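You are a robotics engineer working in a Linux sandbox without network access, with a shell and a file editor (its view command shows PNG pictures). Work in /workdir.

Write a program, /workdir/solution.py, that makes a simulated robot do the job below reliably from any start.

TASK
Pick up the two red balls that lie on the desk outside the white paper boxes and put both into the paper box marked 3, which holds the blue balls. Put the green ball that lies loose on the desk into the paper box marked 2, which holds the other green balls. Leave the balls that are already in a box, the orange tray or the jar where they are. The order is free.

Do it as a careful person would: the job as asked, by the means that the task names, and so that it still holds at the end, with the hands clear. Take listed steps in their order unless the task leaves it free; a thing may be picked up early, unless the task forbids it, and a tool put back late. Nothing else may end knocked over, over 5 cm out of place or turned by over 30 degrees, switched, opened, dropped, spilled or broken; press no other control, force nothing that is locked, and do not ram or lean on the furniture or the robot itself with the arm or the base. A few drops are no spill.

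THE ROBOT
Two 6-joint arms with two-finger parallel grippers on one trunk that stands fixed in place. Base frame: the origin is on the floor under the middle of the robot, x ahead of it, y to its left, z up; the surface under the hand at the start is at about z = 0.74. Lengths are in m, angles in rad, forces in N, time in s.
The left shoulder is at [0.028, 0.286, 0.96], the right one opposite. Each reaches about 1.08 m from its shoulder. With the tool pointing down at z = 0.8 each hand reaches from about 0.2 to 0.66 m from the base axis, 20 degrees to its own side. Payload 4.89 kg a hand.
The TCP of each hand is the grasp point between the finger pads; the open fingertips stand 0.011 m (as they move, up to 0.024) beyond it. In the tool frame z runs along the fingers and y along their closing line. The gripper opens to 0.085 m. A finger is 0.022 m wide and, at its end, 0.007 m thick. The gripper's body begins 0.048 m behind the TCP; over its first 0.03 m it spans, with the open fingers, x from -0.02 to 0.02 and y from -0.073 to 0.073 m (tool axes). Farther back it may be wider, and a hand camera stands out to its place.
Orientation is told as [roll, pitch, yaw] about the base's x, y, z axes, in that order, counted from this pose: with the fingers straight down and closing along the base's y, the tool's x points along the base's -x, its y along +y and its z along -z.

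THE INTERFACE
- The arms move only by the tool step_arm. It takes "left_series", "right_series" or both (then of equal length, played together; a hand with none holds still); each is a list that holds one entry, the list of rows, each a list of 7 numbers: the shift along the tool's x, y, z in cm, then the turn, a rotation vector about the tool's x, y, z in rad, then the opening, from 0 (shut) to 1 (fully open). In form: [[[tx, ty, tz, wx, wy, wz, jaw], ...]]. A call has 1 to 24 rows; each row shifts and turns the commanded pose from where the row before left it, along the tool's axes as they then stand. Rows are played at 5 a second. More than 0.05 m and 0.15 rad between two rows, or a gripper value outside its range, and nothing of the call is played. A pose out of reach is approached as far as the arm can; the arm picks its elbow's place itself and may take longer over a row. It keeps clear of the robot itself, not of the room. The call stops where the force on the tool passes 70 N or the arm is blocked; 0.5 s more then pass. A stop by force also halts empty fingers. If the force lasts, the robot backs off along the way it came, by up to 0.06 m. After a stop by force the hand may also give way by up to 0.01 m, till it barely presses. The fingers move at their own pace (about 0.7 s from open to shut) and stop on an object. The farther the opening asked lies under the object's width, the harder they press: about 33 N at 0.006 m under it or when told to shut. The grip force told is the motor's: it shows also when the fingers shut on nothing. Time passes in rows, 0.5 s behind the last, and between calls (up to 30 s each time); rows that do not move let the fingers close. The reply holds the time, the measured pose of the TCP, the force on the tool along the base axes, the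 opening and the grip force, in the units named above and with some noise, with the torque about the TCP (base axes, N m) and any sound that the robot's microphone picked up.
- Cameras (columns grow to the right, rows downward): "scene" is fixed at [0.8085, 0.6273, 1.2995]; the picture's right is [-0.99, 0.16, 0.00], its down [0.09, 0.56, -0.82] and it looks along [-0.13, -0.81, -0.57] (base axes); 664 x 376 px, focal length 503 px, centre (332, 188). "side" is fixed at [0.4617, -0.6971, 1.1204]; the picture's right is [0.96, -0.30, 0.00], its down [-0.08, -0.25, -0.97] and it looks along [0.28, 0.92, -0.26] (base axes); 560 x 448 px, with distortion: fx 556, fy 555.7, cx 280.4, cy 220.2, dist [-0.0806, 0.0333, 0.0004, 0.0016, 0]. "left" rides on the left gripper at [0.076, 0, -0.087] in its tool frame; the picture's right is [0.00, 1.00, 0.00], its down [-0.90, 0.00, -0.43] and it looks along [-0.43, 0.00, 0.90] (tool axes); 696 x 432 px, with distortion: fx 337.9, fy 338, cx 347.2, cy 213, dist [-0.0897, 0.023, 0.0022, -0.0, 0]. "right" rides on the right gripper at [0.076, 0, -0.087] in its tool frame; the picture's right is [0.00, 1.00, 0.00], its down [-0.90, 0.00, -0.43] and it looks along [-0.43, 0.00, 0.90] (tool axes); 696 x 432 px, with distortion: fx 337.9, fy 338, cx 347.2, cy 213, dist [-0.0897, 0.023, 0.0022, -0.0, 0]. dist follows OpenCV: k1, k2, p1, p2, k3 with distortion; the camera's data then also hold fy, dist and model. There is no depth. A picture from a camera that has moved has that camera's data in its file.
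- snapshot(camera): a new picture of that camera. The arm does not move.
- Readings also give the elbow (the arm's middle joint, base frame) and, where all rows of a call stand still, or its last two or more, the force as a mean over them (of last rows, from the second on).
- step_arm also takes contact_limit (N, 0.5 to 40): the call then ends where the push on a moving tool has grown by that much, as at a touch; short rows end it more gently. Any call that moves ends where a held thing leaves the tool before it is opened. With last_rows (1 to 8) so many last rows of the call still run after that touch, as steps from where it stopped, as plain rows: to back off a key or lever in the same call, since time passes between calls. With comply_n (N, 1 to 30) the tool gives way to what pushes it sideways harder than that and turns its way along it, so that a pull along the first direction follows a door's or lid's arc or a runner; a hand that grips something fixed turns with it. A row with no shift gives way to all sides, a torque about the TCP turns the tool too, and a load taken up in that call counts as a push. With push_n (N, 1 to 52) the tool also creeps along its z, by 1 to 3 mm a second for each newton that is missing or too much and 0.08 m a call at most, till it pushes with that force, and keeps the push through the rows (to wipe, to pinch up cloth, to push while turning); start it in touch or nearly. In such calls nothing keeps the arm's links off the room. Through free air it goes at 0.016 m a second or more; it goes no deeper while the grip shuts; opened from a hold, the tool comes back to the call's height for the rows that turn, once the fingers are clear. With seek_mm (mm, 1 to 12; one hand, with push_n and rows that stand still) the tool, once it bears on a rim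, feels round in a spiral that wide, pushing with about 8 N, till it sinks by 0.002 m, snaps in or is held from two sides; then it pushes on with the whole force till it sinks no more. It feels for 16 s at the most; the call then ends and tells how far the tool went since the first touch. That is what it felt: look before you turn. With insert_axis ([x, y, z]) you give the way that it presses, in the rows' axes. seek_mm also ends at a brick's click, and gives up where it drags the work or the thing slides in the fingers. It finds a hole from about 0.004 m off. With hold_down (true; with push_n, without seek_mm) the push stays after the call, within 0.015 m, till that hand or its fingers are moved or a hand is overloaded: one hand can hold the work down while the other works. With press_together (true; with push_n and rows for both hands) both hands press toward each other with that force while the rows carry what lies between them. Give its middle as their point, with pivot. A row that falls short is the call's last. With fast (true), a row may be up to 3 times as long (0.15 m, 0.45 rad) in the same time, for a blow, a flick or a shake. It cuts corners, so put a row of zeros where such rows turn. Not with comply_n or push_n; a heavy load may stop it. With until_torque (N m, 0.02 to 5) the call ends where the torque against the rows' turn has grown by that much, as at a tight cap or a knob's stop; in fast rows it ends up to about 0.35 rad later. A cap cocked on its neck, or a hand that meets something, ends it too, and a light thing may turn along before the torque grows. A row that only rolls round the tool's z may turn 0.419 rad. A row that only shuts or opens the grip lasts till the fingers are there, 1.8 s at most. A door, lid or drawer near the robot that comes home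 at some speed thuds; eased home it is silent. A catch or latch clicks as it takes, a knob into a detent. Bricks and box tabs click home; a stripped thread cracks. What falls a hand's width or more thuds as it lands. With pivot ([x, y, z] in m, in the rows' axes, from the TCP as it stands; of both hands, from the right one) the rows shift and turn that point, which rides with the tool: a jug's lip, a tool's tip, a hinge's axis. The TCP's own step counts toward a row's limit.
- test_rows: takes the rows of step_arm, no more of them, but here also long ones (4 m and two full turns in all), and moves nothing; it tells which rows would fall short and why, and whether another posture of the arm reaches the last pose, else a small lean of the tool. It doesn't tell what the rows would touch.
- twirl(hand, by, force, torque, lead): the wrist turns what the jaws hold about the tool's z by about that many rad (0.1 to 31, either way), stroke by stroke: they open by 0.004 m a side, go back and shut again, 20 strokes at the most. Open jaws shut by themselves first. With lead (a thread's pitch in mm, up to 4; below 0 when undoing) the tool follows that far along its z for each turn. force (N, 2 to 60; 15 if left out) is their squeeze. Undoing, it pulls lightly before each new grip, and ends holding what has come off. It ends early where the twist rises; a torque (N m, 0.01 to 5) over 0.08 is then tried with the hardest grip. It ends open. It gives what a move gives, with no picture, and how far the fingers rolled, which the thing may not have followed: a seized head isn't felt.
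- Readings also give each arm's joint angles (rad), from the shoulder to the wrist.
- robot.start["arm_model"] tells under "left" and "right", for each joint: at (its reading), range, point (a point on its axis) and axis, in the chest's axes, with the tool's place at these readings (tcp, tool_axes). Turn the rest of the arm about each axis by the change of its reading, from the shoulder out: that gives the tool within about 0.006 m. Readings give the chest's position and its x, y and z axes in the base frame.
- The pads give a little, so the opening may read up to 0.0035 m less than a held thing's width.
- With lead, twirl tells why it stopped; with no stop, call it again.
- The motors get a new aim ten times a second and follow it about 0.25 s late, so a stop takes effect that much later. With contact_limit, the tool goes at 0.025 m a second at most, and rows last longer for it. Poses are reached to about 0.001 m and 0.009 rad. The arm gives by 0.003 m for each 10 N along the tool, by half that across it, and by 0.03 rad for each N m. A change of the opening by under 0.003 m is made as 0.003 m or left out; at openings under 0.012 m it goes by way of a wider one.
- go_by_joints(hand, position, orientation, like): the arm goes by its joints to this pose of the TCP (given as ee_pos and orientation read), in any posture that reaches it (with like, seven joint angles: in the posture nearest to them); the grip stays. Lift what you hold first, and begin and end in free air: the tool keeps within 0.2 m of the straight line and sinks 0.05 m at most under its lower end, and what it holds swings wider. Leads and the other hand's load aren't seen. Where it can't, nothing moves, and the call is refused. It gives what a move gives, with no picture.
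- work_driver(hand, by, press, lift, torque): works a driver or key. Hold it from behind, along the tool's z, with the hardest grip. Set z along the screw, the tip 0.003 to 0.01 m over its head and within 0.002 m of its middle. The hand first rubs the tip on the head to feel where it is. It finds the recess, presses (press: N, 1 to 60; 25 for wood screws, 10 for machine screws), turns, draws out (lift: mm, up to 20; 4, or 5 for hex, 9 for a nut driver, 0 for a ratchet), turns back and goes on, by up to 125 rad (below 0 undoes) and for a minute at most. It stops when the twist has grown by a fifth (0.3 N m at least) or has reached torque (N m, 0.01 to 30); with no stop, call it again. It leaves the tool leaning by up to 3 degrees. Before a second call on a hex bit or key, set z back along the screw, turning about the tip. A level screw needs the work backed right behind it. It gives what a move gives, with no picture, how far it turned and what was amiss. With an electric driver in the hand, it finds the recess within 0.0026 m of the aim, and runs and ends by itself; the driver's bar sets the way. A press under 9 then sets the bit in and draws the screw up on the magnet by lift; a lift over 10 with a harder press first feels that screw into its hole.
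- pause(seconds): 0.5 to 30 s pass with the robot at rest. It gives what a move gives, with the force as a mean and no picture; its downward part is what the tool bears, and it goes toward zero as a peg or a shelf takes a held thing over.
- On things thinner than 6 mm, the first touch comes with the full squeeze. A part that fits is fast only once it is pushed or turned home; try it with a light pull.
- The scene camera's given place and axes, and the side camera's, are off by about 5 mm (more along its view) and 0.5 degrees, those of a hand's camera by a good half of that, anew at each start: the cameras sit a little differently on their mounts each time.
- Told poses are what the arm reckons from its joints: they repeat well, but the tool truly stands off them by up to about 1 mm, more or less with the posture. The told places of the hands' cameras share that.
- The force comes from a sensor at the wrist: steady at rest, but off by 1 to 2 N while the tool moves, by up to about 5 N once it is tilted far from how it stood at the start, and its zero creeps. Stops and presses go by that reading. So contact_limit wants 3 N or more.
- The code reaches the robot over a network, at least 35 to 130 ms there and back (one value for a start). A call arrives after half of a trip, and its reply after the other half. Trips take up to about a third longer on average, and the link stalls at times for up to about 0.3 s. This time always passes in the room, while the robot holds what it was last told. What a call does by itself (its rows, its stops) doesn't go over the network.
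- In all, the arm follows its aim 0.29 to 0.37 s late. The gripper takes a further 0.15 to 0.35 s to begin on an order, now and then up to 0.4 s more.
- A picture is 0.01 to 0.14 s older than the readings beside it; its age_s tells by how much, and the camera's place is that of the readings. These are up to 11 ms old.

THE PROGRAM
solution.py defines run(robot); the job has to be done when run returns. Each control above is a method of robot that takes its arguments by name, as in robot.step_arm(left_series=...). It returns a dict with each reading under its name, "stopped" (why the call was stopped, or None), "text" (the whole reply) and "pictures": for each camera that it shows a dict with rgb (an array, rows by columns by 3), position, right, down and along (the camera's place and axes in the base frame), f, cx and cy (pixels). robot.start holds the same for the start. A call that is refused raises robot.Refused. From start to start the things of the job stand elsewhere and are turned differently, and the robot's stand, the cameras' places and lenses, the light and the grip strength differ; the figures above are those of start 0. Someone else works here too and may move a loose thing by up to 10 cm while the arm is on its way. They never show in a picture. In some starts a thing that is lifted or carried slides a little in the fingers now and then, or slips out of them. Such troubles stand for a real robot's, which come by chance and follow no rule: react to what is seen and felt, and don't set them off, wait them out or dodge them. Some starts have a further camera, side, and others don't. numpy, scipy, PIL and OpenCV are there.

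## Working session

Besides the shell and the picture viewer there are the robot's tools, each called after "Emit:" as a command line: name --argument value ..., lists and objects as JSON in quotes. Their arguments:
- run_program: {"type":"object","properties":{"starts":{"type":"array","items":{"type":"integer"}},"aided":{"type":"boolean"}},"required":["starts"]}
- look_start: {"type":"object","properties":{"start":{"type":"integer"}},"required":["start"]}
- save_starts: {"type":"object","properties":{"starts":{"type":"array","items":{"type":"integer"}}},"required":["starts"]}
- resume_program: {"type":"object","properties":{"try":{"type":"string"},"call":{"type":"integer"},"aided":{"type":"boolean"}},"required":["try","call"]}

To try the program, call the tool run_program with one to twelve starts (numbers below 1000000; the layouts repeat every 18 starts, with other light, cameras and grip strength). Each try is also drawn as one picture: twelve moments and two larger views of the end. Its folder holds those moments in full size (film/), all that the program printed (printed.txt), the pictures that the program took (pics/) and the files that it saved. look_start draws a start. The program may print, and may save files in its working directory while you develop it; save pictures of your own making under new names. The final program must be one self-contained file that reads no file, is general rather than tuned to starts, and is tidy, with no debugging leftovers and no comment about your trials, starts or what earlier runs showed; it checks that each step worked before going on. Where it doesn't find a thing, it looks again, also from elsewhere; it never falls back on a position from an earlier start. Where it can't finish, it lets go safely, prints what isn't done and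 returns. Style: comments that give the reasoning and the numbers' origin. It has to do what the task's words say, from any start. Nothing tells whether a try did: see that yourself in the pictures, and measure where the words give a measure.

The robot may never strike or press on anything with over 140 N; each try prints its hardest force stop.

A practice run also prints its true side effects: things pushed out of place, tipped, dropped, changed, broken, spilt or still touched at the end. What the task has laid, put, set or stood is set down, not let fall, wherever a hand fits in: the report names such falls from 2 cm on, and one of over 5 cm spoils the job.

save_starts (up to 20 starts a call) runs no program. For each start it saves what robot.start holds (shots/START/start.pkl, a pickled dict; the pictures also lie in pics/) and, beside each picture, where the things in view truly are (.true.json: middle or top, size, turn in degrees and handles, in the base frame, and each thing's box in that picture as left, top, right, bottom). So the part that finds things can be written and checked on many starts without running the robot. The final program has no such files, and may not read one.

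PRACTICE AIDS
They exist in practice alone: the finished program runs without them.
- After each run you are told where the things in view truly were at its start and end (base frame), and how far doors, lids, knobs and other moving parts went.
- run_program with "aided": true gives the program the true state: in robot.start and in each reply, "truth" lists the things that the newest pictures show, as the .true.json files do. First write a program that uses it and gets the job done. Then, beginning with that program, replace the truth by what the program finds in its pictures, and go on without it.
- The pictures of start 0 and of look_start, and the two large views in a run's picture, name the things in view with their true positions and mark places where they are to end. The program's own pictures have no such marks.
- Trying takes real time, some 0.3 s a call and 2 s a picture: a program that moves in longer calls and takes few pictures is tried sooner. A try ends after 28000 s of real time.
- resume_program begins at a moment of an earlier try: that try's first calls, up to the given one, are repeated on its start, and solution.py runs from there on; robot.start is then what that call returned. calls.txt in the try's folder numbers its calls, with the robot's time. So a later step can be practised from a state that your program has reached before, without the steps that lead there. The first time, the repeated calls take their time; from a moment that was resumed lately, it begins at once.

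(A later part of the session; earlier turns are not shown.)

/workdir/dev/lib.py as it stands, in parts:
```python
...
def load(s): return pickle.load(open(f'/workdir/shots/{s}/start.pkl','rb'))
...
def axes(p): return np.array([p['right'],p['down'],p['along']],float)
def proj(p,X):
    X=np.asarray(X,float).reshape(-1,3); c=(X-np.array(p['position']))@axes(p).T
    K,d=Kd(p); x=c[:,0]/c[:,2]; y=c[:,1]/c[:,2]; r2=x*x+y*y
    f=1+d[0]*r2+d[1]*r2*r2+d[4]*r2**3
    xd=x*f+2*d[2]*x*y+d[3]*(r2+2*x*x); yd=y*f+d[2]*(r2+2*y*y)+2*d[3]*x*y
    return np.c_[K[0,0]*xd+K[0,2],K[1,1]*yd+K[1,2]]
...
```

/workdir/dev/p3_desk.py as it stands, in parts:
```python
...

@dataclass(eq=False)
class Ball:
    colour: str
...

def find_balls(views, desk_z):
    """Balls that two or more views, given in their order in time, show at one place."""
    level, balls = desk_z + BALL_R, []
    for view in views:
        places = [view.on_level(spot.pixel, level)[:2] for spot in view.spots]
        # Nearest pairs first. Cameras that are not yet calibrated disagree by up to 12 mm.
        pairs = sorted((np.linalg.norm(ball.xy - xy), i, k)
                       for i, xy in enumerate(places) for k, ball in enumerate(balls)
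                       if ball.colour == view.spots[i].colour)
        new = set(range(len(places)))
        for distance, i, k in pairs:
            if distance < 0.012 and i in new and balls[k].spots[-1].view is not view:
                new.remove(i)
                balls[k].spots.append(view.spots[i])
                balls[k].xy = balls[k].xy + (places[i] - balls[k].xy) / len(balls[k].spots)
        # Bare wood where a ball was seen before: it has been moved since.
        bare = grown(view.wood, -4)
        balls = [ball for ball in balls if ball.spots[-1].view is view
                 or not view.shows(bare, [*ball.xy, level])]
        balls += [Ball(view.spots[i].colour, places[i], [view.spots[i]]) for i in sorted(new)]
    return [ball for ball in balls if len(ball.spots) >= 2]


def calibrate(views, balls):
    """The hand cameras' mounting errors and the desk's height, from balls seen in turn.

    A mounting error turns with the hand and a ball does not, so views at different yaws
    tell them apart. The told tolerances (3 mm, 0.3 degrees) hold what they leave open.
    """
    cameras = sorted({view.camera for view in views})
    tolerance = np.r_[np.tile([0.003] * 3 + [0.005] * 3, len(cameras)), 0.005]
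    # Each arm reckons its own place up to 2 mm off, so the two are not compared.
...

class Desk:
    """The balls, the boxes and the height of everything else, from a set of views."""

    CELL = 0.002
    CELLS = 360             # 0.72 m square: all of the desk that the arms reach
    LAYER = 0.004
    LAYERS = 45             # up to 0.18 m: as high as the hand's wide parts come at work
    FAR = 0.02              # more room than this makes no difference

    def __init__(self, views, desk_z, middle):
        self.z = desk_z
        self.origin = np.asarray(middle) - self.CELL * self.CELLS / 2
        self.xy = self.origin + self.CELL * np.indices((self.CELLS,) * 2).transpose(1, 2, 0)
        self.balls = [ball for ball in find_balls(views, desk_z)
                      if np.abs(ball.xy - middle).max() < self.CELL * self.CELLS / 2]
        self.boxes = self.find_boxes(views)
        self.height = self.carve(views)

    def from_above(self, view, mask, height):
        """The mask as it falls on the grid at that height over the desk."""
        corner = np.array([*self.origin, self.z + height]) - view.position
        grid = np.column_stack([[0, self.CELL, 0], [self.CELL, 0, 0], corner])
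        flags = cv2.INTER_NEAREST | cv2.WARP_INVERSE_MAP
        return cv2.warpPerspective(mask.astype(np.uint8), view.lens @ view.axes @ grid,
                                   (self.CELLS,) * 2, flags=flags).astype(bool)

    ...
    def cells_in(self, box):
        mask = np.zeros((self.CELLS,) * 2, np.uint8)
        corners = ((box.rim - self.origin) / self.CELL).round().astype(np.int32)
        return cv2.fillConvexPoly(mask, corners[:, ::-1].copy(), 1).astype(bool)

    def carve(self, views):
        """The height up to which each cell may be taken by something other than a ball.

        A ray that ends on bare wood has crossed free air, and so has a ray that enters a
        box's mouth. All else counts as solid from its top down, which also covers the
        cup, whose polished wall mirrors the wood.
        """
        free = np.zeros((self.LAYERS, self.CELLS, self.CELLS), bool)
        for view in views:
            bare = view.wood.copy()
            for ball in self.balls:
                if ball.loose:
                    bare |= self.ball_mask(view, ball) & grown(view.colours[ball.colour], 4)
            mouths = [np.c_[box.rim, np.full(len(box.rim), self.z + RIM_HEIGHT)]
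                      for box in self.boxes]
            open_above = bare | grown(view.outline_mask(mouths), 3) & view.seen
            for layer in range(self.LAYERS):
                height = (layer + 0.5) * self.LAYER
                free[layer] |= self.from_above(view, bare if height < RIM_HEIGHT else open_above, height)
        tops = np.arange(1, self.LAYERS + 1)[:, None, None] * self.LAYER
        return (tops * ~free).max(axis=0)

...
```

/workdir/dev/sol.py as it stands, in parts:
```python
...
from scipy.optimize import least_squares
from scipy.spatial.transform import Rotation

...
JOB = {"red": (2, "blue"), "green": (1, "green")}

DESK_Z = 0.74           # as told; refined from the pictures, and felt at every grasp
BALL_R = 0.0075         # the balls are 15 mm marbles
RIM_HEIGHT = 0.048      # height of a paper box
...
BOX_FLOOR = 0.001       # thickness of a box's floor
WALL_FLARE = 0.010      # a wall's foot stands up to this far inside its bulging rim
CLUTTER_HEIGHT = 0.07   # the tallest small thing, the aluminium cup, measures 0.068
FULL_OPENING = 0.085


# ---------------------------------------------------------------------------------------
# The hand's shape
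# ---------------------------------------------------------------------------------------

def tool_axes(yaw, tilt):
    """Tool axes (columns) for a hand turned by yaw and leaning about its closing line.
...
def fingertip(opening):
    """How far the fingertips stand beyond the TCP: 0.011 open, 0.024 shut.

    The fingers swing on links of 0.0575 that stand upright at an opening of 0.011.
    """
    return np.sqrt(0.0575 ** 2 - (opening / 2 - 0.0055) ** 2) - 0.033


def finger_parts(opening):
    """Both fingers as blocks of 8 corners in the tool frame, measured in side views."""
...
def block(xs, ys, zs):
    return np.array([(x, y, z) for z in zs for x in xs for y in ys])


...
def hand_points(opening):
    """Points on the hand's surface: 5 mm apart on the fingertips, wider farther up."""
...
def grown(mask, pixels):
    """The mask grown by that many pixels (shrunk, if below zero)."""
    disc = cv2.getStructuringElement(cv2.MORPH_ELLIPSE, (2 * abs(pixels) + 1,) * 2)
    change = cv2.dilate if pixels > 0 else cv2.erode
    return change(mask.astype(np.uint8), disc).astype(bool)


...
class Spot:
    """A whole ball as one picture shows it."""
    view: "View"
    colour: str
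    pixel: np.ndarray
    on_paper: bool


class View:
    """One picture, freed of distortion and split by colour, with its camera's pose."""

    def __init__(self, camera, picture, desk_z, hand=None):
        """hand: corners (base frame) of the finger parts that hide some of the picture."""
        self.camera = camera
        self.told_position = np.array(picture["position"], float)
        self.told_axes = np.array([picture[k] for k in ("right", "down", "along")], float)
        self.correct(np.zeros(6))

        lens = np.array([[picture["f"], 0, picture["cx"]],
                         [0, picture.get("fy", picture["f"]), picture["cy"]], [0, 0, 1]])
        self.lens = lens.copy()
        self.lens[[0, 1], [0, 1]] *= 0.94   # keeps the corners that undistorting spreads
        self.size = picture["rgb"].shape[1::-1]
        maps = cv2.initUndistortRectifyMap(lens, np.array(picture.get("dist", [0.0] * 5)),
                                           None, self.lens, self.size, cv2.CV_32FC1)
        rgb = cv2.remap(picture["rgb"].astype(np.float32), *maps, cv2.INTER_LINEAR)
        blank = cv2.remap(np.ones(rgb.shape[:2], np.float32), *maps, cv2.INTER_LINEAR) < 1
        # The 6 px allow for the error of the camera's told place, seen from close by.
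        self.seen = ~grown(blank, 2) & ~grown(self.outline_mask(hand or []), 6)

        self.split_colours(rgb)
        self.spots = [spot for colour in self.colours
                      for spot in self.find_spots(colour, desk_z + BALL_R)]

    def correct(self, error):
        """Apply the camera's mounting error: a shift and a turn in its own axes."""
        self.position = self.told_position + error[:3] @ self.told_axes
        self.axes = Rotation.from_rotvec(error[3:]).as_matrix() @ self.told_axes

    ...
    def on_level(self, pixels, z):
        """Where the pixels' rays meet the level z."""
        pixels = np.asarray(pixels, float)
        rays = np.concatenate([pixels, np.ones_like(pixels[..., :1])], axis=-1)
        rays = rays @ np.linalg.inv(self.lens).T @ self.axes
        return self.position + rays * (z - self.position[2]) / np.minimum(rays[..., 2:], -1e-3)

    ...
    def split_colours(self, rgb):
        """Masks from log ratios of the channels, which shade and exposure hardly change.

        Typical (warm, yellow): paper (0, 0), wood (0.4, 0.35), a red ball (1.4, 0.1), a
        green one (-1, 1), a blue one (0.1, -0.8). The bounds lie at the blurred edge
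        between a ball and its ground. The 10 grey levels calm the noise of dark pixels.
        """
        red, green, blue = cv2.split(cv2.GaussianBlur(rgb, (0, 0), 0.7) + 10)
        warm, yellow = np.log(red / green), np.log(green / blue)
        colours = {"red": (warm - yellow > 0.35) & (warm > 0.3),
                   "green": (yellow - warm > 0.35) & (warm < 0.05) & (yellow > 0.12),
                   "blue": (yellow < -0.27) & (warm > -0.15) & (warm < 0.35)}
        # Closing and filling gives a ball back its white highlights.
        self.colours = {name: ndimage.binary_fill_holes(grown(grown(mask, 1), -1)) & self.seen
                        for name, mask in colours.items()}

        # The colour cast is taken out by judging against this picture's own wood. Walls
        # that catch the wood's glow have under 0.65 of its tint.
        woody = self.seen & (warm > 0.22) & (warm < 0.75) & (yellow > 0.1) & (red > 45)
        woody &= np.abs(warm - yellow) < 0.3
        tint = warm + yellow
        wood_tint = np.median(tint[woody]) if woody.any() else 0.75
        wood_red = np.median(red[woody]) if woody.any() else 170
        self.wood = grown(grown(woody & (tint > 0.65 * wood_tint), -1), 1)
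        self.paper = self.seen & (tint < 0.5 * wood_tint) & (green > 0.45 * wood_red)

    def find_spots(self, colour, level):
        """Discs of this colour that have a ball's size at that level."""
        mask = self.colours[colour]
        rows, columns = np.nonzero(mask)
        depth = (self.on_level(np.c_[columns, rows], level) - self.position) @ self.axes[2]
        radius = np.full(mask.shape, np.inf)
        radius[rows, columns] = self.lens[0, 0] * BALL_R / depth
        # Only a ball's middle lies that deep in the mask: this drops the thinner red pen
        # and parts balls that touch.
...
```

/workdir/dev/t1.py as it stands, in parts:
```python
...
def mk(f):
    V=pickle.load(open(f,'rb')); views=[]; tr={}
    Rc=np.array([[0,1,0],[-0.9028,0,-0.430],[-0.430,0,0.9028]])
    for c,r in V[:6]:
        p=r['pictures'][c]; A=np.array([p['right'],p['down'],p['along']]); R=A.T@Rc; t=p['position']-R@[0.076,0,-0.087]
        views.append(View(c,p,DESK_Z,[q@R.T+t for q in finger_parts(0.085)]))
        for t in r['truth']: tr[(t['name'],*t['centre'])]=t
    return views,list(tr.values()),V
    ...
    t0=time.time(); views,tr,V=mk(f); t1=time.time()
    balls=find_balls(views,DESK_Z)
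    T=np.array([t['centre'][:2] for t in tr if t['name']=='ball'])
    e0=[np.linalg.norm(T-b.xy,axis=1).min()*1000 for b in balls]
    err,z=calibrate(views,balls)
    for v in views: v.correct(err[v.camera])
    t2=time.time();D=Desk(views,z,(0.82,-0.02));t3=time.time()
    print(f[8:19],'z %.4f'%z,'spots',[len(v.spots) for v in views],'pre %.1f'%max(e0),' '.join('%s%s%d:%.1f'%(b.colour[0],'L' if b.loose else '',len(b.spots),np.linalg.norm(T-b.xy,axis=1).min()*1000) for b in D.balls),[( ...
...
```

```bash
cd /workdir/dev; python3 - <<'E'
s=open('p2_vision.py').read()
a=s.index("    def find_spots")
s=s[:a]+'''    def find_spots(self, colour):
        """The blobs of this colour that are whole balls on the desk, alone or touching."""
        blobs, _ = ndimage.label(self.colours[colour])
        for label in range(1, blobs.max() + 1):
            blob = blobs == label
            pixels = np.argwhere(blob)[:, ::-1].astype(float)
            middle = pixels.mean(axis=0)
            depth = (self.on_level(middle, DESK_Z + BALL_R) - self.position) @ self.axes[2]
            radius = self.lens[0, 0] * BALL_R / depth
            # Measure in ball radii; off the picture's middle a ball is drawn out radially.
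            slant = (middle - self.lens[:2, 2]) / self.lens[0, 0]
            to_radii = np.linalg.cholesky(np.linalg.inv(np.eye(2) + np.outer(slant, slant))) / radius
            area = len(pixels) * np.linalg.det(to_radii) / np.pi
            count = round(area / 0.95)      # blur leaves a ball 0.75 to 1.15 of its area
            if radius < 3 or not 1 <= count <= 4 or not 0.68 < area / count < 1.3:
                continue
            if not self.seen[grown(blob, 1)].all():
                continue
            # Pieces of the red pen, and balls half hidden by a wall, are not round.
            groups = split(pixels @ to_radii, count)
            spreads = [np.linalg.eigvalsh(np.cov((pixels[g] @ to_radii).T)) for g in groups]
            if all(short / long > 0.72 for short, long in spreads):
                ring = grown(blob, round(radius)) & ~grown(blob, 2) & self.seen
                for group in groups:
                    yield Spot(self, colour, pixels[group].mean(axis=0), self.paper[ring].mean() > 0.5)


'''
s=s.replace('''@dataclass
class Spot:''','''def split(points, count):
    """Masks that part the points into that many compact groups (k-means)."""
    centres = points.mean(axis=0, keepdims=True)
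    for _ in range(count):      # seeds: each as far as can be from those before it
        centres = np.vstack([centres, points[cdist(points, centres).min(axis=1).argmax()]])
    centres = centres[1:]
    for _ in range(10):
        groups = cdist(centres, points).argmin(axis=0) == np.arange(count)[:, None]
        centres = groups @ points / np.maximum(groups.sum(axis=1, keepdims=True), 1)
    return groups


@dataclass
class Spot:''')
s=s.replace("picture, desk_z, hand=None","picture, hand=None")
s=s.replace('''[spot for colour in self.colours
                      for spot in self.find_spots(colour, desk_z + BALL_R)]''','[spot for colour in self.colours for spot in self.find_spots(colour)]')
s=s.replace('''(warm - yellow > 0.35) & (warm > 0.3),''','''(warm - yellow > 0.35) & (warm > 0.3) & (red - green > 25),''')
open('p2_vision.py','w').write(s)
s=open('p1_head.py').read()
s=s.replace("from scipy.spatial.transform","from scipy.spatial.distance import cdist\nfrom scipy.spatial.transform")
s=s.replace("# as told; refined from the pictures, and felt at every grasp","# as told; the fingertips feel for the last millimetres")
open('p1_head.py','w').write(s)
s=open('p3_desk.py').read()
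s=s.replace("def find_balls(views, desk_z):","def find_balls(views):").replace("level, balls = desk_z + BALL_R, []","level, balls = DESK_Z + BALL_R, []")
a=s.index("def calibrate"); b=s.index("class Desk")
s=s[:a]+'''def calibrate(camera, balls):
    """A hand camera's mounting error, from balls that it has seen from several poses.

    The error turns with the hand and a ball does not, so views at different yaws tell
    them apart. Only this camera's views count: each arm reckons its own place up to 2 mm
    off, which does no harm as long as the hand that looks is the hand that grasps.
    """
    tolerance = np.array([0.003] * 3 + [0.005] * 3)     # as told: 3 mm, 0.3 degrees
    sightings = [[spot for spot in ball.spots if spot.view.camera == camera] for ball in balls]
    sightings = [spots for spots in sightings if len(spots) >= 2]
    views = {spot.view for spots in sightings for spot in spots}

    def misfit(error):
        for view in views:
            view.correct(error * tolerance)
        misses = [error]
        for spots in sightings:
            places = np.array([spot.xy() for spot in spots])
            misses.append((places - places.mean(axis=0)).ravel() / 0.0005)   # about 0.5 px
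        return np.concatenate(misses)

    return least_squares(misfit, np.zeros(6), loss="soft_l1").x * tolerance


'''+s[b:]
s=s.replace("[view.on_level(spot.pixel, level)[:2] for spot in view.spots]","[spot.xy() for spot in view.spots]")
s=s.replace("views, desk_z, middle):\n        self.z = desk_z\n","views, middle):\n").replace("find_balls(views, desk_z)","find_balls(views)").replace("self.z","DESK_Z")
open('p3_desk.py','w').write(s)
s=open('p2_vision.py').read()
s=s.replace('''    on_paper: bool
''','''    on_paper: bool

    def xy(self):
        return self.view.on_level(self.pixel, DESK_Z + BALL_R)[:2]
''')
open('p2_vision.py','w').write(s)
s=open('t1.py').read()
s=s.replace("View(c,p,DESK_Z,","View(c,p,").replace("find_balls(views,DESK_Z)","find_balls(views)").replace("err,z=calibrate(views,balls)","z=0.74;err={c:calibrate(c,balls) for c in ('left','right')}").replace("Desk(views,z,","Desk(views,")
open('t1.py','w').write(s)
E
cat p1_head.py p2_vision.py p3_desk.py > sol.py; python3 t1.py | cut -c1-200; cat > t4.py <<'E'
from t1 import *
f='../runs/003_start25/views.pkl'; views,tr,V=mk(f)
import lib
o=[]
for C,yaw,vi in (((0.886,0.128),-135,1),((0.723,0.063),-155,3),((0.723,0.063),-155,0)):
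  c,r=V[vi]; p=r['pictures'][c]; row=[]
  for z in (0.741,0.788):
    u=np.arange(-0.08,0.08,0.0004); U,W=np.meshgrid(u,u); a=np.radians(yaw)
    X=np.stack([C[0]+U*np.cos(a)-W*np.sin(a),C[1]+U*np.sin(a)+W*np.cos(a),U*0+z],-1)
    uv=lib.proj(p,X).reshape(U.shape+(2,)).astype(np.float32); im=cv2.remap(p['rgb'][:,:,::-1].copy(),uv[...,0],uv[...,1],cv2.INTER_CUBIC)
    im=np.clip((im.astype(float)-100)*1.7,0,255).astype(np.uint8)
    for k in range(-6,7):
        for j in range(-6,7): cv2.circle(im,(200+25*k,200+25*j),1,(0,0,255) if k and j else (255,0,0))
    row.append(im)
  o.append(np.vstack(row))
cv2.imwrite('a.png',np.hstack(o))
E
python3 t4.py
```

```text
003_start21 z 0.7400 spots [8, 8, 7, 8, 6, 7] pre 3.4 r4:2.5 rL6:1.6 rL6:1.7 g5:1.3 g5:1.5 gL6:1.6 b5:0.8 b6:0.8 [('r', 105, 126), ('gg', 115, 118), ('bb', 119, 116), ('', 105, 130)] 0.5 0.0 0.3
003_start23 z 0.7400 spots [6, 7, 6, 8, 7, 8] pre 2.9 r4:1.9 g6:1.1 g5:1.1 gL6:1.4 b6:1.5 b6:1.7 rL4:2.0 rL5:1.5 [('r', 106, 126), ('gg', 115, 116), ('bb', 120, 116), ('', 104, 131)] 0.4 0.0 0.2
003_start24 z 0.7400 spots [8, 6, 6, 6, 8, 6] pre 4.0 r3:1.1 rL6:1.0 rL5:0.7 g5:0.7 g6:1.4 gL4:1.2 b6:0.9 b5:1.1 [('r', 105, 129), ('gg', 115, 118), ('bb', 120, 115), ('', 103, 131)] 0.3 0.0 0.2
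003_start25 z 0.7400 spots [6, 7, 7, 8, 8, 8] pre 1.5 r5:0.3 g6:0.5 g6:0.4 gL6:0.6 b6:0.9 b6:1.2 rL4:0.5 rL5:0.5 [('r', 108, 127), ('gg', 116, 117), ('bb', 119, 117), ('', 107, 128)] 0.4 0.0 0.2
003_start27 z 0.7400 spots [8, 6, 6, 6, 8, 8] pre 3.1 r4:1.5 rL5:0.5 rL5:0.7 g6:1.2 g6:0.4 gL6:0.2 b5:1.3 b5:1.7 [('r', 104, 126), ('gg', 115, 118), ('bb', 120, 116), ('', 108, 127)] 0.5 0.1 0.3
003_start28 z 0.7400 spots [7, 7, 7, 6, 7, 7] pre 2.0 r4:1.3 rL6:1.0 rL5:0.7 g6:0.9 g6:0.7 b5:1.1 b4:1.4 gL5:1.0 [('r', 105, 132), ('gg', 115, 117), ('bb', 121, 117)] 0.5 0.1 0.2
003_start29 z 0.7400 spots [7, 8, 7, 6, 8, 9] pre 2.5 r4:1.0 rL6:0.9 g6:1.2 g6:0.9 gL6:1.0 b5:1.3 b5:1.6 rL5:1.3 [('r', 107, 134), ('gg', 115, 118), ('bb', 119, 116), ('', 111, 130)] 0.5 0.1 0.3
003_start30 z 0.7400 spots [7, 7, 5, 6, 8, 8] pre 4.3 r4:1.2 rL5:1.1 g6:1.0 g6:1.8 gL5:1.5 b5:1.4 b5:1.6 rL5:1.6 [('r', 105, 134), ('gg', 115, 115), ('bb', 118, 114), ('', 102, 127)] 0.5 0.1 0.3
003_start31 z 0.7400 spots [7, 7, 5, 6, 7, 7] pre 2.6 r4:0.7 rL5:1.2 g6:0.8 g6:0.6 gL4:1.0 b5:1.8 b5:2.3 rL4:1.3 [('r', 106, 126), ('gg', 116, 118), ('bb', 120, 117), ('', 107, 130)] 0.5 0.1 0.3
003_start33 z 0.7400 spots [6, 7, 7, 6, 7, 7] pre 1.9 r4:0.3 rL5:1.5 g6:0.6 g6:1.3 b5:1.4 b4:1.7 rL5:1.2 gL5:1.6 [('r', 105, 124), ('gg', 115, 116), ('bb', 119, 115), ('', 110, 125)] 0.5 0.1 0.3
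```

View /workdir/dev/a.png

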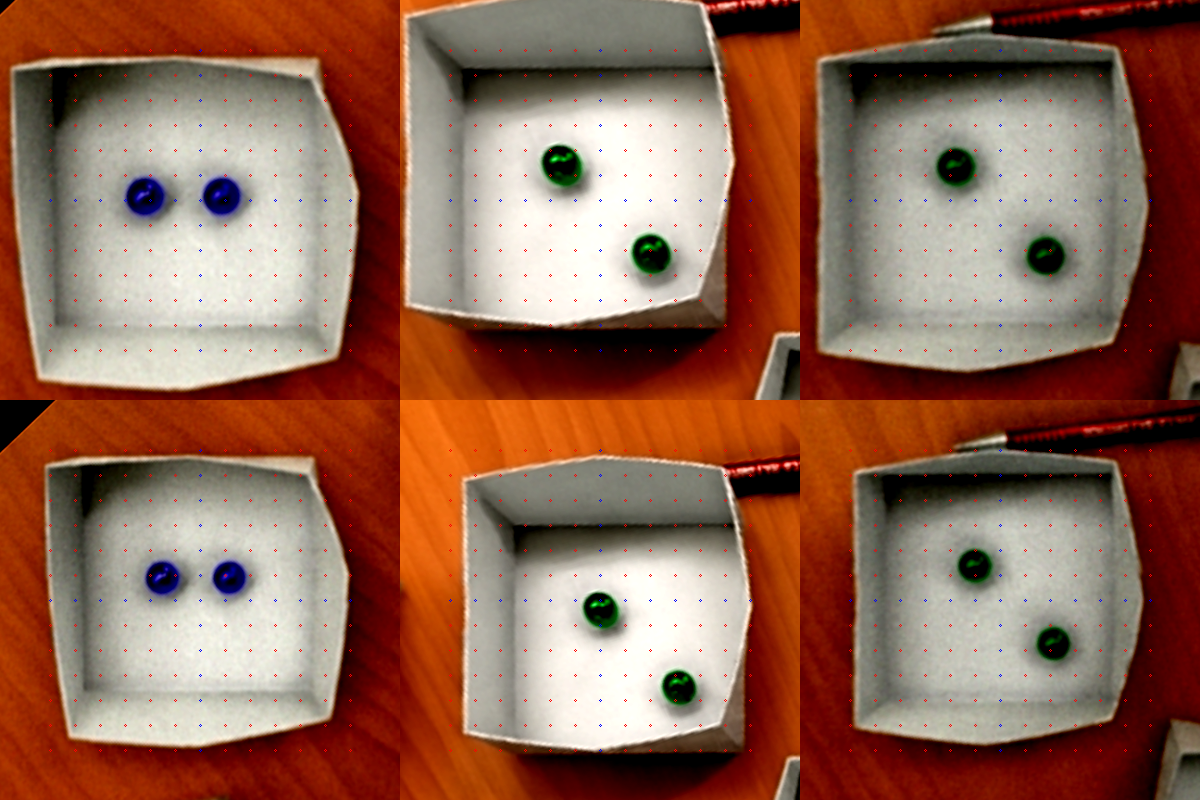

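```bash
cd /workdir/dev; python3 - <<'E'
s=open('p1_head.py').read()
s=s.replace("WALL_FLARE = 0.010 ","WALL_FLARE = 0.009 ")
s=s.replace("FULL_OPENING = 0.085\n",'''
FULL_OPENING = 0.085
GRASP_OPENING = 0.027   # 6 mm a side round a ball; the aim is good to about 2 mm
RELEASE_OPENING = 0.022  # frees the ball; wider, the knuckles would near the box's walls
HOVER_HEIGHT = CLUTTER_HEIGHT + 0.015   # fingertips over the desk when moving sideways
''')
open('p1_head.py','w').write(s)
s=open('p3_desk.py').read()
a=s.index("    CELL = 0.002"); b=s.index("    def __init__(self, views, middle)")
s=s[:a]+s[b:]
s=s.replace("self.CELLS","CELLS").replace("self.CELL","CELL").replace("self.LAYERS","LAYERS").replace("self.LAYER","LAYER")
s=s.replace('''@dataclass(eq=False)
class Ball:''','''CELL, CELLS = 0.002, 360    # the map: 0.72 m square, all of the desk that the arms reach
LAYER, LAYERS = 0.004, 45   # up to 0.18 m: as high as the hand's wide parts come at work
LOW_LAYERS = round(CLUTTER_HEIGHT / LAYER)


@dataclass(eq=False)
class Ball:''')
s=s.replace("        self.height = self.carve(views)\n",'''        self.unseen = ~self.carve(views)
        # Small things count as solid from their top down. That also covers the cup,
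        # whose polished wall mirrors the wood and passes for free air.
        tops = np.arange(1, LOW_LAYERS + 1)[:, None, None] * LAYER
        self.height = (tops * self.unseen[:LOW_LAYERS]).max(axis=0)
''')
a=s.index('        """The height up to which each cell'); b=s.index("        free = np.zeros")
s=s[:a]+'''        """The cells, layer by layer, that are seen to hold nothing but air or a ball.

        A ray that ends on bare wood has crossed free air, and so has a ray that enters a
        box's mouth, down to the rim.
        """
'''+s[b:]
s=s.replace('''        tops = np.arange(1, LAYERS + 1)[:, None, None] * LAYER
        return (tops * ~free).max(axis=0)
''','''        return free
''')
s=s.rstrip('\n')+'''

    def obstacles(self, target):
        """Heights of all that the hand must miss on its way to a ball or into a box."""
        height = self.height.copy()
        if isinstance(target, Box):
            inside = self.cells_in(target)
            wall = RIM_HEIGHT * (1 - (signed_distance(~inside) - CELL) / WALL_FLARE)
            height[inside] = np.clip(wall, 0, RIM_HEIGHT)[inside]
        for ball in self.balls:
            if ball is not target:
                covered = np.linalg.norm(self.xy - ball.xy, axis=-1) < BALL_R + CELL / 2
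                height[covered] = np.maximum(height[covered], 2 * BALL_R)
        return height

    def sample(self, field, points):
        """Values of a field of layers at points; beyond the map its edge goes on."""
        cells = np.clip((points[..., :2] - self.origin) / CELL + 0.5, 0, CELLS - 1).astype(int)
        layer = np.clip((points[..., 2] - DESK_Z) / LAYER, 0, len(field) - 1).astype(int)
        return field[layer, cells[..., 0], cells[..., 1]]

    def stands_as_mapped(self, view, xy):
        """Whether a later view still agrees with the map within 0.12 m of a place."""
        near = np.linalg.norm(self.xy - xy, axis=-1) < 0.12
        hidden = np.zeros_like(view.wood)
        for layer in range(LOW_LAYERS):
            solid = (self.height > layer * LAYER).astype(np.uint8)
            hidden |= cv2.warpPerspective(solid, self.to_picture(view, (layer + 0.5) * LAYER),
                                          view.size, flags=cv2.INTER_NEAREST).astype(bool)
        arrived = self.from_above(view, view.paper & ~grown(hidden, 10), 0)
        mouths = sum(grown(self.cells_in(box), -3) for box in self.boxes) > 0
        left = self.from_above(view, view.wood, RIM_HEIGHT) & mouths
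        area = (grown(arrived | left, -1) & near).sum() * CELL ** 2
        print("DBG changed area cm2 %.2f" % (area * 1e4))
        return area < 1e-4


'''
s=s.replace('''    def from_above(self, view, mask, height):
        """The mask as it falls on the grid at that height over the desk."""
        corner = np.array([*self.origin, DESK_Z + height]) - view.position
        grid = np.column_stack([[0, CELL, 0], [CELL, 0, 0], corner])
        flags = cv2.INTER_NEAREST | cv2.WARP_INVERSE_MAP
        return cv2.warpPerspective(mask.astype(np.uint8), view.lens @ view.axes @ grid,
''','''    def to_picture(self, view, height):
        """The homography from the map, held at that height over the desk, to a picture."""
        corner = np.array([*self.origin, DESK_Z + height]) - view.position
        return view.lens @ view.axes @ np.column_stack([[0, CELL, 0], [CELL, 0, 0], corner])

    def from_above(self, view, mask, height):
        """A picture's mask as it falls on the map at that height over the desk."""
        flags = cv2.INTER_NEAREST | cv2.WARP_INVERSE_MAP
        return cv2.warpPerspective(mask.astype(np.uint8), self.to_picture(view, height),
''')
s=s.replace('''def find_balls(views):''','''def signed_distance(solid):
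    """For each cell of the map, the distance to the solid cells (below zero: inside)."""
    outside, inside = (cv2.distanceTransform(mask.astype(np.uint8), cv2.DIST_L2, cv2.DIST_MASK_PRECISE)
                       for mask in (~solid, solid))
    return np.clip(np.where(solid, 0.5 - inside, outside - 0.5) * CELL, -1, 1)


def find_balls(views):''')
open('p3_desk.py','w').write(s)
E
cat > p4_arm.py <<'E'
# ---------------------------------------------------------------------------------------
# An arm
# ---------------------------------------------------------------------------------------

class Surprise(Exception):
    """A step did not go as planned; the desk has to be looked at again."""


@dataclass
class Pose:
    position: np.ndarray    # of the TCP
    yaw: float              # not wrapped: it also tells which way the wrist is wound
    tilt: float

    def hovering(self):
        """This pose drawn back along the fingers till their tips clear the clutter."""
        along = tool_axes(self.yaw, self.tilt)[:, 2]
        tips = self.position + along * fingertip(2 * BALL_R)
        back = (DESK_Z + HOVER_HEIGHT - tips[2]) / along[2]
        return Pose(self.position + along * back, self.yaw, self.tilt)


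class Arm:
    """One arm: what it reaches, and its moves."""

    MAX_ROLL = 2.9          # the wrist's last joint ends at 3.05
    ROW_SHIFT, ROW_TURN = 0.04, 0.135   # a row may have 0.05 m and 0.15 rad

    def __init__(self, robot, name):
        self.robot, self.name, self.reading = robot, name, robot.start
        self.side = 1 if name == "left" else -1

        # The arm works in an upright plane through its foot; the wrist is set off sideways.
        model = robot.start["arm_model"][name]
        point, pitch_axis = np.array(model["point"]), np.array(model["axis"][1])
        chest_axes = np.array(robot.start["chest axes"])
        self.foot = np.array(robot.start["chest position"]) + point[0] @ chest_axes
        in_plane = point - np.outer(point @ pitch_axis, pitch_axis)
        upper, fore = np.linalg.norm(np.diff(in_plane[[1, 3, 4]], axis=0), axis=1)
        self.max_stretch = upper + fore - 0.006     # the model's told accuracy
        self.offset = (point[5] - point[0]) @ pitch_axis
        self.wrist_link = abs((point[6] - point[5]) @ model["axis"][5])
        self.hand_length = abs((model["tcp"] - point[5]) @ model["axis"][6])
        self.yaw = 0.0      # the wrist starts unwound
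        self.camera_error = np.zeros(6)

    def posture(self, position, axes):
        """For tool poses: the distance from shoulder to wrist, and the arm's heading."""
        along = axes[..., 2]
        centre = position - self.hand_length * along - self.foot
        heading = (np.arctan2(centre[..., 1], centre[..., 0])
                   - np.arcsin(self.offset / np.hypot(centre[..., 0], centre[..., 1])))
        across = np.stack([-np.sin(heading), np.cos(heading), np.zeros_like(heading)], axis=-1)
        outward = np.cross(along, across)
        outward /= np.linalg.norm(outward, axis=-1, keepdims=True)
        wrist = centre - self.wrist_link * outward - self.offset * across
        return np.linalg.norm(wrist, axis=-1), heading

    def within_reach(self, pose):
        """The pose, drawn in towards the arm's foot and unwound as far as is needed."""
        position, yaw = np.array(pose.position, float), pose.yaw
        while True:
            stretch, heading = self.posture(position, tool_axes(yaw, pose.tilt))
            yaw = np.clip(yaw, heading - self.MAX_ROLL, heading + self.MAX_ROLL)
            if stretch <= self.max_stretch + 0.002:
                return Pose(position, float(yaw), pose.tilt)
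            position[:2] -= 0.002 * np.array([np.cos(heading), np.sin(heading)])

    def read(self, what):
        return np.array(self.reading[f"{self.name}_{what}"])

    def axes(self):
        return Rotation.from_euler("xyz", self.read("orientation")).as_matrix() @ tool_axes(0, 0)

    def pose(self):
        _, tilt, yaw = self.read("orientation")
        return Pose(self.read("ee_pos"), yaw + 2 * np.pi * round((self.yaw - yaw) / (2 * np.pi)), tilt)

    def holds_ball(self):
        """Fingers told to shut stand open by a ball's width, less the pads' 3.5 mm."""
        return 2 * BALL_R - 0.005 < self.read("opening") < 2 * BALL_R + 0.003

    def play(self, rows, **options):
        """Play rows, 24 a call, and give the reason if they were stopped."""
        for first in range(0, len(rows), 24):
            series = {f"{self.name}_series": [rows[first:first + 24]]}
            self.reading = self.robot.step_arm(**series, **options)
            self.yaw = self.pose().yaw
            if self.reading["stopped"]:
                return self.reading["stopped"]
        return None

    def rows_through(self, goals, opening, row_shift):
        """Rows along straight lines through the goals, from where the tool is."""
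        start, position, axes, rows = self.pose(), self.read("ee_pos"), self.axes(), []
        for goal in goals:
            turn = np.hypot(goal.yaw - start.yaw, goal.tilt - start.tilt)
            count = int(max(np.linalg.norm(goal.position - start.position) / row_shift,
                            turn / self.ROW_TURN)) + 1
            for share in np.arange(1, count + 1) / count:
                step = self.within_reach(Pose(
                    start.position + share * (goal.position - start.position),
                    start.yaw + share * (goal.yaw - start.yaw),
                    start.tilt + share * (goal.tilt - start.tilt)))
                step_axes = tool_axes(step.yaw, step.tilt)
                rows.append([*(100 * (step.position - position) @ axes),
                             *Rotation.from_matrix(axes.T @ step_axes).as_rotvec(),
                             opening / FULL_OPENING])
                position, axes = step.position, step_axes
            start = goal
        return np.array(rows).tolist()

    def move(self, *goals, opening, row_shift=ROW_SHIFT, **options):
        """Move through free air. The last, still row lets the arm settle for a picture."""
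        goals = [self.within_reach(goal) for goal in goals]
        rows = self.rows_through(goals, opening, row_shift) + [[0] * 6 + [opening / FULL_OPENING]]
        stopped = self.play(rows, **options)
        miss = np.linalg.norm(self.read("ee_pos") - goals[-1].position)
        if stopped or miss > 0.008:
            raise Surprise(f"the {self.name} hand did not get there: {stopped or 'out of reach'}")

    def set_opening(self, opening):
        self.play([[0] * 6 + [opening / FULL_OPENING]] * 3)

    def touch_down(self, goal, opening):
        """Go down along the fingers to a pose that just clears the surface.

        The last millimetres are felt for, at 5 mm/s so that the stop's delay of 0.25 s
        adds only about 4 N. Then the hand rises till it bears on nothing.
        """
        def raised(pose, by):
            return Pose(pose.position + [0, 0, by], goal.yaw, goal.tilt)

        self.move(raised(goal, 0.006), opening=opening, row_shift=0.005, contact_limit=5)
        print("DBG above", self.read("ee_pos") - goal.position, self.read("wrist_force"))
        rows = self.rows_through([raised(goal, 0.005), raised(goal, -0.008)], opening, 0.001)
        if not self.play(rows, contact_limit=3):
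            raise Surprise("the hand felt no surface where it should be")
        print("DBG touch", self.read("ee_pos") - goal.position, self.read("wrist_force"), self.reading["stopped"])
        self.move(raised(self.pose(), 0.0012), opening=opening)
        print("DBG lifted", self.read("ee_pos") - goal.position, self.read("wrist_force"))

    def view(self, picture=None):
        """What the hand's camera sees now, with the fingers masked out."""
        picture = picture or self.robot.snapshot(camera=self.name)["pictures"][self.name]
        opening = float(self.read("opening"))
        parts = finger_parts(opening)
        if self.holds_ball():
            parts.append(block((-0.014, 0.014), (-BALL_R, BALL_R), (0.005, 0.03)))
        view = View(self.name, picture, [part @ self.axes().T + self.read("ee_pos") for part in parts])
        view.correct(self.camera_error)
        return view


E
cat > p5_plan.py <<'E'
# ---------------------------------------------------------------------------------------
# Choosing hand poses
# ---------------------------------------------------------------------------------------

AMPLE_ROOM = 0.012      # more room round the hand than this is no better
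TILTS = np.array(sorted(np.arange(-9, 10) * 0.06, key=abs))    # up to 31 degrees, least first
ROLLS = np.arange(-23, 24) * 0.12                               # the wrist's range, with slack


@dataclass
class Option:
    """A hand pose with its room and its merit, which is counted in m of room."""
    pose: Pose
    room: float
    merit: float


class Planner:
    """Rates hand poses at one ball or one box by the room that they leave."""

    def __init__(self, desk, target):
        self.desk, self.target = desk, target
        height = desk.obstacles(target)
        above = round(AMPLE_ROOM / LAYER) + 1
        beside = np.array([signed_distance(height > layer * LAYER)
                           for layer in range(LOW_LAYERS + above)])
        self.room = beside.copy()
        for up in range(1, above + 1):
            over = np.hypot(np.maximum(beside[:-up], 0), (up - 0.5) * LAYER)
            self.room[up:] = np.minimum(self.room[up:], over)
        # Over the clutter, air that no view has crossed may hold the monitor.
        self.doubt = np.array([np.maximum(-signed_distance(unseen), 0) * (layer >= LOW_LAYERS)
                               for layer, unseen in enumerate(desk.unseen)])

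    def options(self, arm):
        """The best pose of this arm for each turn of its wrist."""
        picking = isinstance(self.target, Ball)
        shape = hand_points(GRASP_OPENING if picking else RELEASE_OPENING)
        places = self.target.xy[None] if picking else self.places_in_box()
        _, heading = arm.posture(np.r_[places.mean(axis=0), DESK_Z], tool_axes(0, 0))
        options = []
        for yaw in heading + ROLLS:
            axes = tool_axes(yaw, TILTS)
            positions = np.c_[places, np.full(len(places), DESK_Z)][:, None] + self.tcp_offsets(axes)
            stretch, _ = arm.posture(positions, axes)
            usable = stretch < arm.max_stretch
            if not picking:     # in a box, a lean only takes room: use the least that reaches
                usable &= np.cumsum(usable, axis=1) == 1
            place, tilt = np.nonzero(usable)
            if len(place) == 0:
                continue
            points = positions[place, tilt, None] + (shape @ axes.transpose(0, 2, 1))[tilt]
            room = np.minimum(self.desk.sample(self.room, points).min(axis=1), AMPLE_ROOM)
            merit = (room
                     - 2 * np.maximum(0.005 - room, 0)      # within the map's error: risky
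                     - 0.012 * np.abs(TILTS[tilt])          # a lean makes the grip shallow
                     - 0.1 * np.maximum(stretch[place, tilt] - arm.max_stretch + 0.015, 0)
                     - 0.5 * self.desk.sample(self.doubt, points).mean(axis=1))
            best = merit.argmax()
            pose = Pose(positions[place[best], tilt[best]], yaw, TILTS[tilt[best]])
            options.append(Option(pose, room[best], merit[best]))
        return options

    def tcp_offsets(self, axes):
        """For each tilt: the TCP, from the point of the desk under the ball.

        The pads' lower corner is 1 mm over the surface. With a lean the ball sits
        towards that corner, where the pads reach farthest down it.
        """
        sin, cos = np.sin(TILTS), np.cos(TILTS)
        sideways = -0.012 * sin
        depth = (BALL_R - 0.001 - (0.011 - np.abs(sideways)) * np.abs(sin)) / cos
        ball = np.c_[sideways, np.zeros_like(sin), fingertip(2 * BALL_R) - depth]
        floor = BOX_FLOOR if isinstance(self.target, Box) else 0
        return [0, 0, floor + BALL_R] - np.einsum("tij,tj->ti", axes, ball)

    def places_in_box(self):
        """Places on a 4 mm grid, clear of the walls and of the balls that lie there."""
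        grid = np.zeros((CELLS, CELLS), bool)
        grid[::2, ::2] = True
        places = self.desk.xy[grid & (signed_distance(~self.desk.cells_in(self.target)) > 0.022)]
        gaps = cdist(places, [ball.xy for ball in self.target.balls]).min(axis=1) - 2 * BALL_R
        return places[gaps > 0.006]


def best_pair(picks, drops):
    """The pick and the drop that go best together; a turn with the ball costs a little."""
    pairs = [(pick.merit + drop.merit - 0.0015 * abs(pick.pose.yaw - drop.pose.yaw), pick, drop)
             for pick in picks for drop in drops]
    return max(pairs, key=lambda pair: pair[0], default=None)


E
cat p1_head.py p2_vision.py p3_desk.py p4_arm.py p5_plan.py > sol.py; cat > t5.py <<'E'
from t1 import *
import lib
class Rb: pass
def mon(points,off):
    a=np.array([1.075,-0.096]);b=np.array([0.973,-0.46]); p=points[points[:,2]>0.80,:2]-off
    t=np.clip((p-a)@(b-a)/((b-a)@(b-a)),0,1); return np.linalg.norm(p-a-t[:,None]*(b-a),axis=1).min()
if __name__=='__main__':
 print(len(hand_points(0.027)))
 for f in sorted(glob.glob('../runs/003*/views.pkl')):
    s=int(f[17:19]); rb=Rb(); rb.start=lib.load(s%18); arms=[Arm(rb,n) for n in('left','right')]
    views,tr,V=mk(f); balls=find_balls(views)
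    for c in('left','right'):
        e=calibrate(c,balls)
        for v in views:
            if v.camera==c: v.correct(e)
    D=Desk(views,np.array((0.82,-0.02))); t0=time.time()
    box={c:[b for b in D.boxes if b.count(JOB[c][1])>=2][0] for c in JOB}; off=box['red'].rim.mean(0)*0+np.mean([b.xy for b in box['red'].balls],0)-[0.8865,0.1335]
    drops={c:{a.name:P.options(a) for a in arms} for c in JOB for P in [Planner(D,box[c])]}
    for b in D.balls:
        if not b.loose: continue
        P=Planner(D,b); o=[]
        for a in arms:
            r=best_pair(P.options(a),drops[b.colour][a.name])
            if r: o.append((r[0],'%s %5.1f | y%5.2f t%5.2f r%4.1f mon%3d | y%5.2f t%5.2f r%4.1f'%(a.name[0],r[0]*1e3,r[1].pose.yaw,r[1].pose.tilt,r[1].room*1e3,1e3*mon(hand_points(.027)@tool_axes(r[1].pose.yaw,r[1].pose.tilt).T+r[1].pose.position,off),r[2].pose.yaw,r[2].pose.tilt,r[2].room*1e3)))
        o.sort(reverse=True); print(s,b.colour[0],b.xy.round(2),o[0][1],'   alt',o[1][1][:7] if len(o)>1 else '')
 print(time.time()-t0,vars(arms[0]).keys(),[(a.max_stretch,a.offset,a.wrist_link,a.hand_length,a.foot) for a in arms])
E
python3 t5.py
```

```text
3010
21 r [ 0.74 -0.06] l  11.2 | y-0.09 t 0.00 r12.0 mon222 | y-0.92 t 0.00 r 3.5    alt r   2.8
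21 r [ 0.83 -0.04] l  12.3 | y-0.87 t 0.00 r12.0 mon143 | y-0.92 t 0.00 r 3.5    alt r   3.0
21 g [0.81 0.  ] l  17.3 | y-2.03 t 0.00 r12.0 mon167 | y-2.02 t 0.00 r 5.3    alt r  17.3
23 g [ 0.81 -0.05] l  17.4 | y-2.09 t 0.00 r12.0 mon168 | y-2.08 t 0.00 r 5.4    alt r  17.4
23 r [ 0.85 -0.1 ] r  13.2 | y 2.02 t 0.00 r12.0 mon105 | y 2.34 t 0.18 r 5.1    alt l  10.2
23 r [ 0.93 -0.12] r  10.8 | y 0.43 t-0.06 r12.0 mon 44 | y-0.78 t-0.18 r 5.1    alt l  -2.6
24 r [ 0.87 -0.18] r  11.3 | y-1.79 t 0.00 r12.0 mon 87 | y-0.83 t 0.00 r 3.6    alt l   1.3
24 r [0.94 0.06] l   6.8 | y 0.24 t-0.18 r11.3 mon203 | y-0.80 t 0.00 r 3.5    alt r   0.5
24 g [ 0.74 -0.15] l  17.0 | y-2.11 t 0.00 r12.0 mon218 | y-2.14 t 0.00 r 5.1    alt r  17.0
25 g [ 0.91 -0.01] r  14.5 | y 0.90 t-0.18 r12.0 mon115 | y 1.19 t 0.00 r 5.1    alt l  13.0
25 r [ 0.87 -0.07] l   2.8 | y-0.76 t-0.30 r 6.2 mon167 | y-0.91 t 0.00 r 3.5    alt r -15.1
25 r [ 0.91 -0.07] l  -4.6 | y-0.99 t-0.48 r 3.6 mon133 | y-0.91 t 0.00 r 3.5    alt r -12.4
27 r [ 0.85 -0.06] l   5.6 | y-0.40 t-0.06 r 7.2 mon171 | y-0.79 t 0.00 r 3.5    alt r -12.3
27 r [ 0.97 -0.07] l  -0.3 | y-0.36 t-0.54 r 7.7 mon107 | y-0.79 t 0.00 r 3.5    alt r -10.6
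27 g [ 0.89 -0.05] r   9.1 | y 0.63 t 0.00 r 7.5 mon128 | y 0.95 t 0.00 r 4.0    alt l   7.0
28 r [ 0.84 -0.16] l   7.4 | y-0.26 t-0.24 r10.7 mon236 | y-0.83 t-0.24 r 5.1    alt r  -7.4
28 r [ 0.96 -0.05] l   1.6 | y-0.59 t-0.48 r 6.7 mon178 | y-0.83 t-0.24 r 5.1    alt r -11.1
28 g [ 0.87 -0.12] r  17.1 | y-1.61 t 0.00 r12.0 mon181 | y-1.77 t 0.00 r 5.3    alt l  12.0
29 r [ 0.9  -0.03] l   6.5 | y 0.37 t-0.24 r10.3 mon208 | y-0.83 t-0.24 r 5.1    alt r -10.6
29 g [ 0.94 -0.05] r  14.8 | y 0.86 t-0.18 r12.0 mon144 | y 0.99 t 0.00 r 5.7    alt l  10.5
29 r [ 0.94 -0.12] r -10.5 | y 1.27 t-0.12 r12.0 mon114 | y 0.98 t-0.30 r-1.8    alt l -19.2
30 r [ 0.79 -0.18] l   6.6 | y-0.90 t-0.18 r12.0 mon220 | y-0.85 t 0.00 r 2.7    alt r  -0.6
30 g [ 0.79 -0.12] r  16.8 | y-2.06 t 0.00 r12.0 mon208 | y-1.87 t 0.00 r 5.1    alt l  13.4
30 r [ 0.88 -0.09] l   5.2 | y-0.90 t-0.30 r12.0 mon168 | y-0.85 t 0.00 r 2.7    alt r   0.2
31 r [ 0.8  -0.14] l   9.7 | y-0.51 t-0.12 r12.0 mon216 | y-0.84 t 0.00 r 3.6    alt r   0.8
31 g [0.74 0.12] r  16.8 | y 1.60 t 0.00 r12.0 mon356 | y 1.25 t 0.00 r 5.3    alt l  16.8
31 r [ 0.84 -0.12] l   9.3 | y-0.82 t-0.18 r12.0 mon187 | y-0.84 t 0.00 r 3.6    alt r   0.5
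33 r [ 0.97 -0.08] l  -1.8 | y-0.49 t-0.54 r 5.0 mon169 | y-0.83 t-0.24 r 5.1    alt r -11.1
33 r [ 0.89 -0.14] l   8.5 | y-0.81 t-0.42 r12.0 mon202 | y-0.83 t-0.24 r 5.1    alt r  -9.1
33 g [ 0.95 -0.13] r  11.1 | y-1.99 t 0.12 r 9.0 mon103 | y-2.14 t 0.00 r 5.1    alt 
6.133682489395142 dict_keys(['robot', 'name', 'reading', 'side', 'foot', 'max_stretch', 'offset', 'wrist_link', 'hand_length', 'yaw', 'camera_error']) [(np.float64(0.8109892033989649), np.float64(-0.13401563), np.float64(0.09996489000000007), np.float64(0.24207536), array([0.059984, 0.419888, 0.9599  ])), (np.float64(0.8109750005895489), np.float64(0.13400012999999997), np.float64(0.10002035000000005), np.float64(0.24201277999999998), array([ 0.059816, -0.420112,  0.9599  ]))]
```

```bash
cd /workdir; cat dev/sol.py > solution.py; cat >> solution.py <<'E'
import pickle
def run(robot):
    a=Arm(robot,'right'); l=Arm(robot,'left'); out=[]
    for yaw,op in ((1.57,0.022),(0.0,0.022)):
        a.move(Pose(np.array([0.66,-0.36,1.04]),yaw,0),opening=op)
        out.append((a.reading,robot.snapshot(camera='side')['pictures']['side'],robot.snapshot(camera='right')['pictures']['right']))
    pickle.dump(out,open('g.pkl','wb'))
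    for arm,yaw,tilt,d in ((a,0.4,0,0.4),(a,0.9,-0.35,0.5),(a,-2.3,0.4,0.55),(l,-0.5,-0.5,-0.5),(l,-0.8,-0.2,-0.35),(l,2.3,0.3,-0.4)):
        ms=arm.max_stretch; arm.max_stretch=9
        P=[Pose(np.r_[arm.foot[:2]+r*np.array([np.cos(d),np.sin(d)]),0.765],yaw,tilt) for r in np.arange(0.8,1.1,0.0005)]
        S=np.array([arm.posture(p.position,tool_axes(yaw,tilt))[0] for p in P])
        G=[P[np.argmax(S>s)] for s in [0.76]+list(np.arange(0.802,0.823,0.002))]
        arm.ROW_TURN=9
        rows=arm.rows_through(G,0.02,9); arm.max_stretch=ms
        print(arm.name,yaw,tilt,robot.test_rows(**{arm.name+'_series':[rows]})['text'][:170])
E
```

```text
(no output)
```

Emit:
run_program --starts '[9]'

```text
start 9: the program ran to its end; ended at 8 s after 12 calls; force stops 0; side effects: none; picture: runs/004_start9/film.png
truly, at the start (base frame, m): ball middle [0.97, -0.065, 0.748], turned 91.0 degrees; paper box middle [0.886, 0.128, 0.764], turned -135.0 degrees; ball middle [0.854, -0.057, 0.748], turned 138.0 degrees; ball middle [0.886, -0.053, 0.748], turned 6.0 degrees; paper box middle [0.723, 0.063, 0.764], turned -155.0 degrees; plastic bag middle [0.634, -0.424, 0.886]; large gear wheel middle [0.622, -0.385, 0.825], turned -90.0 degrees; joining pin middle [0.725, -0.372, 0.824], turned 24.0 degrees; small gear wheel middle [0.687, -0.418, 0.825], turned -90.0 degrees; joining pin middle [0.743, -0.362, 0.824], turned 70.0 degrees; small model wheel middle [0.725, -0.403, 0.831], turned -90.0 degrees; insulating tape roll middle [0.663, -0.252, 0.749], turned -90.0 degrees; three-hole strut middle [0.752, -0.406, 0.826], turned -86.0 degrees; three-hole strut middle [0.788, -0.379, 0.826], turned -8.0 degrees; whiteboard marker middle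 [0.692, -0.321, 0.749], turned -76.0 degrees; square axle middle [0.792, -0.4, 0.834], turned -154.0 degrees
truly, at the end (base frame, m): ball middle [0.97, -0.065, 0.748], turned 91.0 degrees; paper box middle [0.886, 0.128, 0.764], turned -135.0 degrees; ball middle [0.854, -0.057, 0.748], turned 138.0 degrees; ball middle [0.886, -0.053, 0.748], turned 6.0 degrees; paper box middle [0.723, 0.063, 0.764], turned -155.0 degrees; plastic bag middle [0.634, -0.424, 0.886]; large gear wheel middle [0.622, -0.385, 0.825], turned -90.0 degrees; small model wheel middle [0.725, -0.403, 0.831], turned -90.0 degrees; small gear wheel middle [0.687, -0.418, 0.825], turned -90.0 degrees; joining pin middle [0.725, -0.372, 0.824], turned 24.0 degrees; joining pin middle [0.743, -0.362, 0.824], turned 70.0 degrees; three-hole strut middle [0.752, -0.406, 0.826], turned -86.0 degrees; square axle middle [0.792, -0.4, 0.834], turned -154.0 degrees; three-hole strut middle [0.788, -0.379, 0.826], turned -8.0 degrees; joining pin middle [0.806, -0.384, 0.832], turned -35.0 degrees; axle collar middle [0.802, -0.391, 0.827], turned -90.0 degrees
right 0.4 0 right hand would fall short: row 12 (row 12: joint 3 at its end (1 is at the shoulder); short by 0.003 m and 0.0 rad; no clear posture reaches the last pose from here; it
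right 0.9 -0.35 right hand would fall short: row 12 (row 12: joint 3 at its end (1 is at the shoulder); short by 0.003 m and 0.0 rad; no clear posture reaches the last pose from here; it
right -2.3 0.4 right hand would fall short: row 12 (row 12: joint 3 at its end (1 is at the shoulder); short by 0.004 m and 0.0 rad; no clear posture reaches the last pose from here)
left -0.5 -0.5 left hand would fall short: row 11, 12 (row 11: joint 3 at its end (1 is at the shoulder); short by 0.003 m and 0.0 rad; no clear posture reaches the last pose from here)
left -0.8 -0.2 left hand would fall short: row 11, 12 (row 11: joint 3 at its end (1 is at the shoulder); short by 0.003 m and 0.0 rad; no clear posture reaches the last pose from here;
left 2.3 0.3 left hand would fall short: row 12 (row 12: joint 3 at its end (1 is at the shoulder); short by 0.004 m and 0.0 rad; no clear posture reaches the last pose from here; it
```

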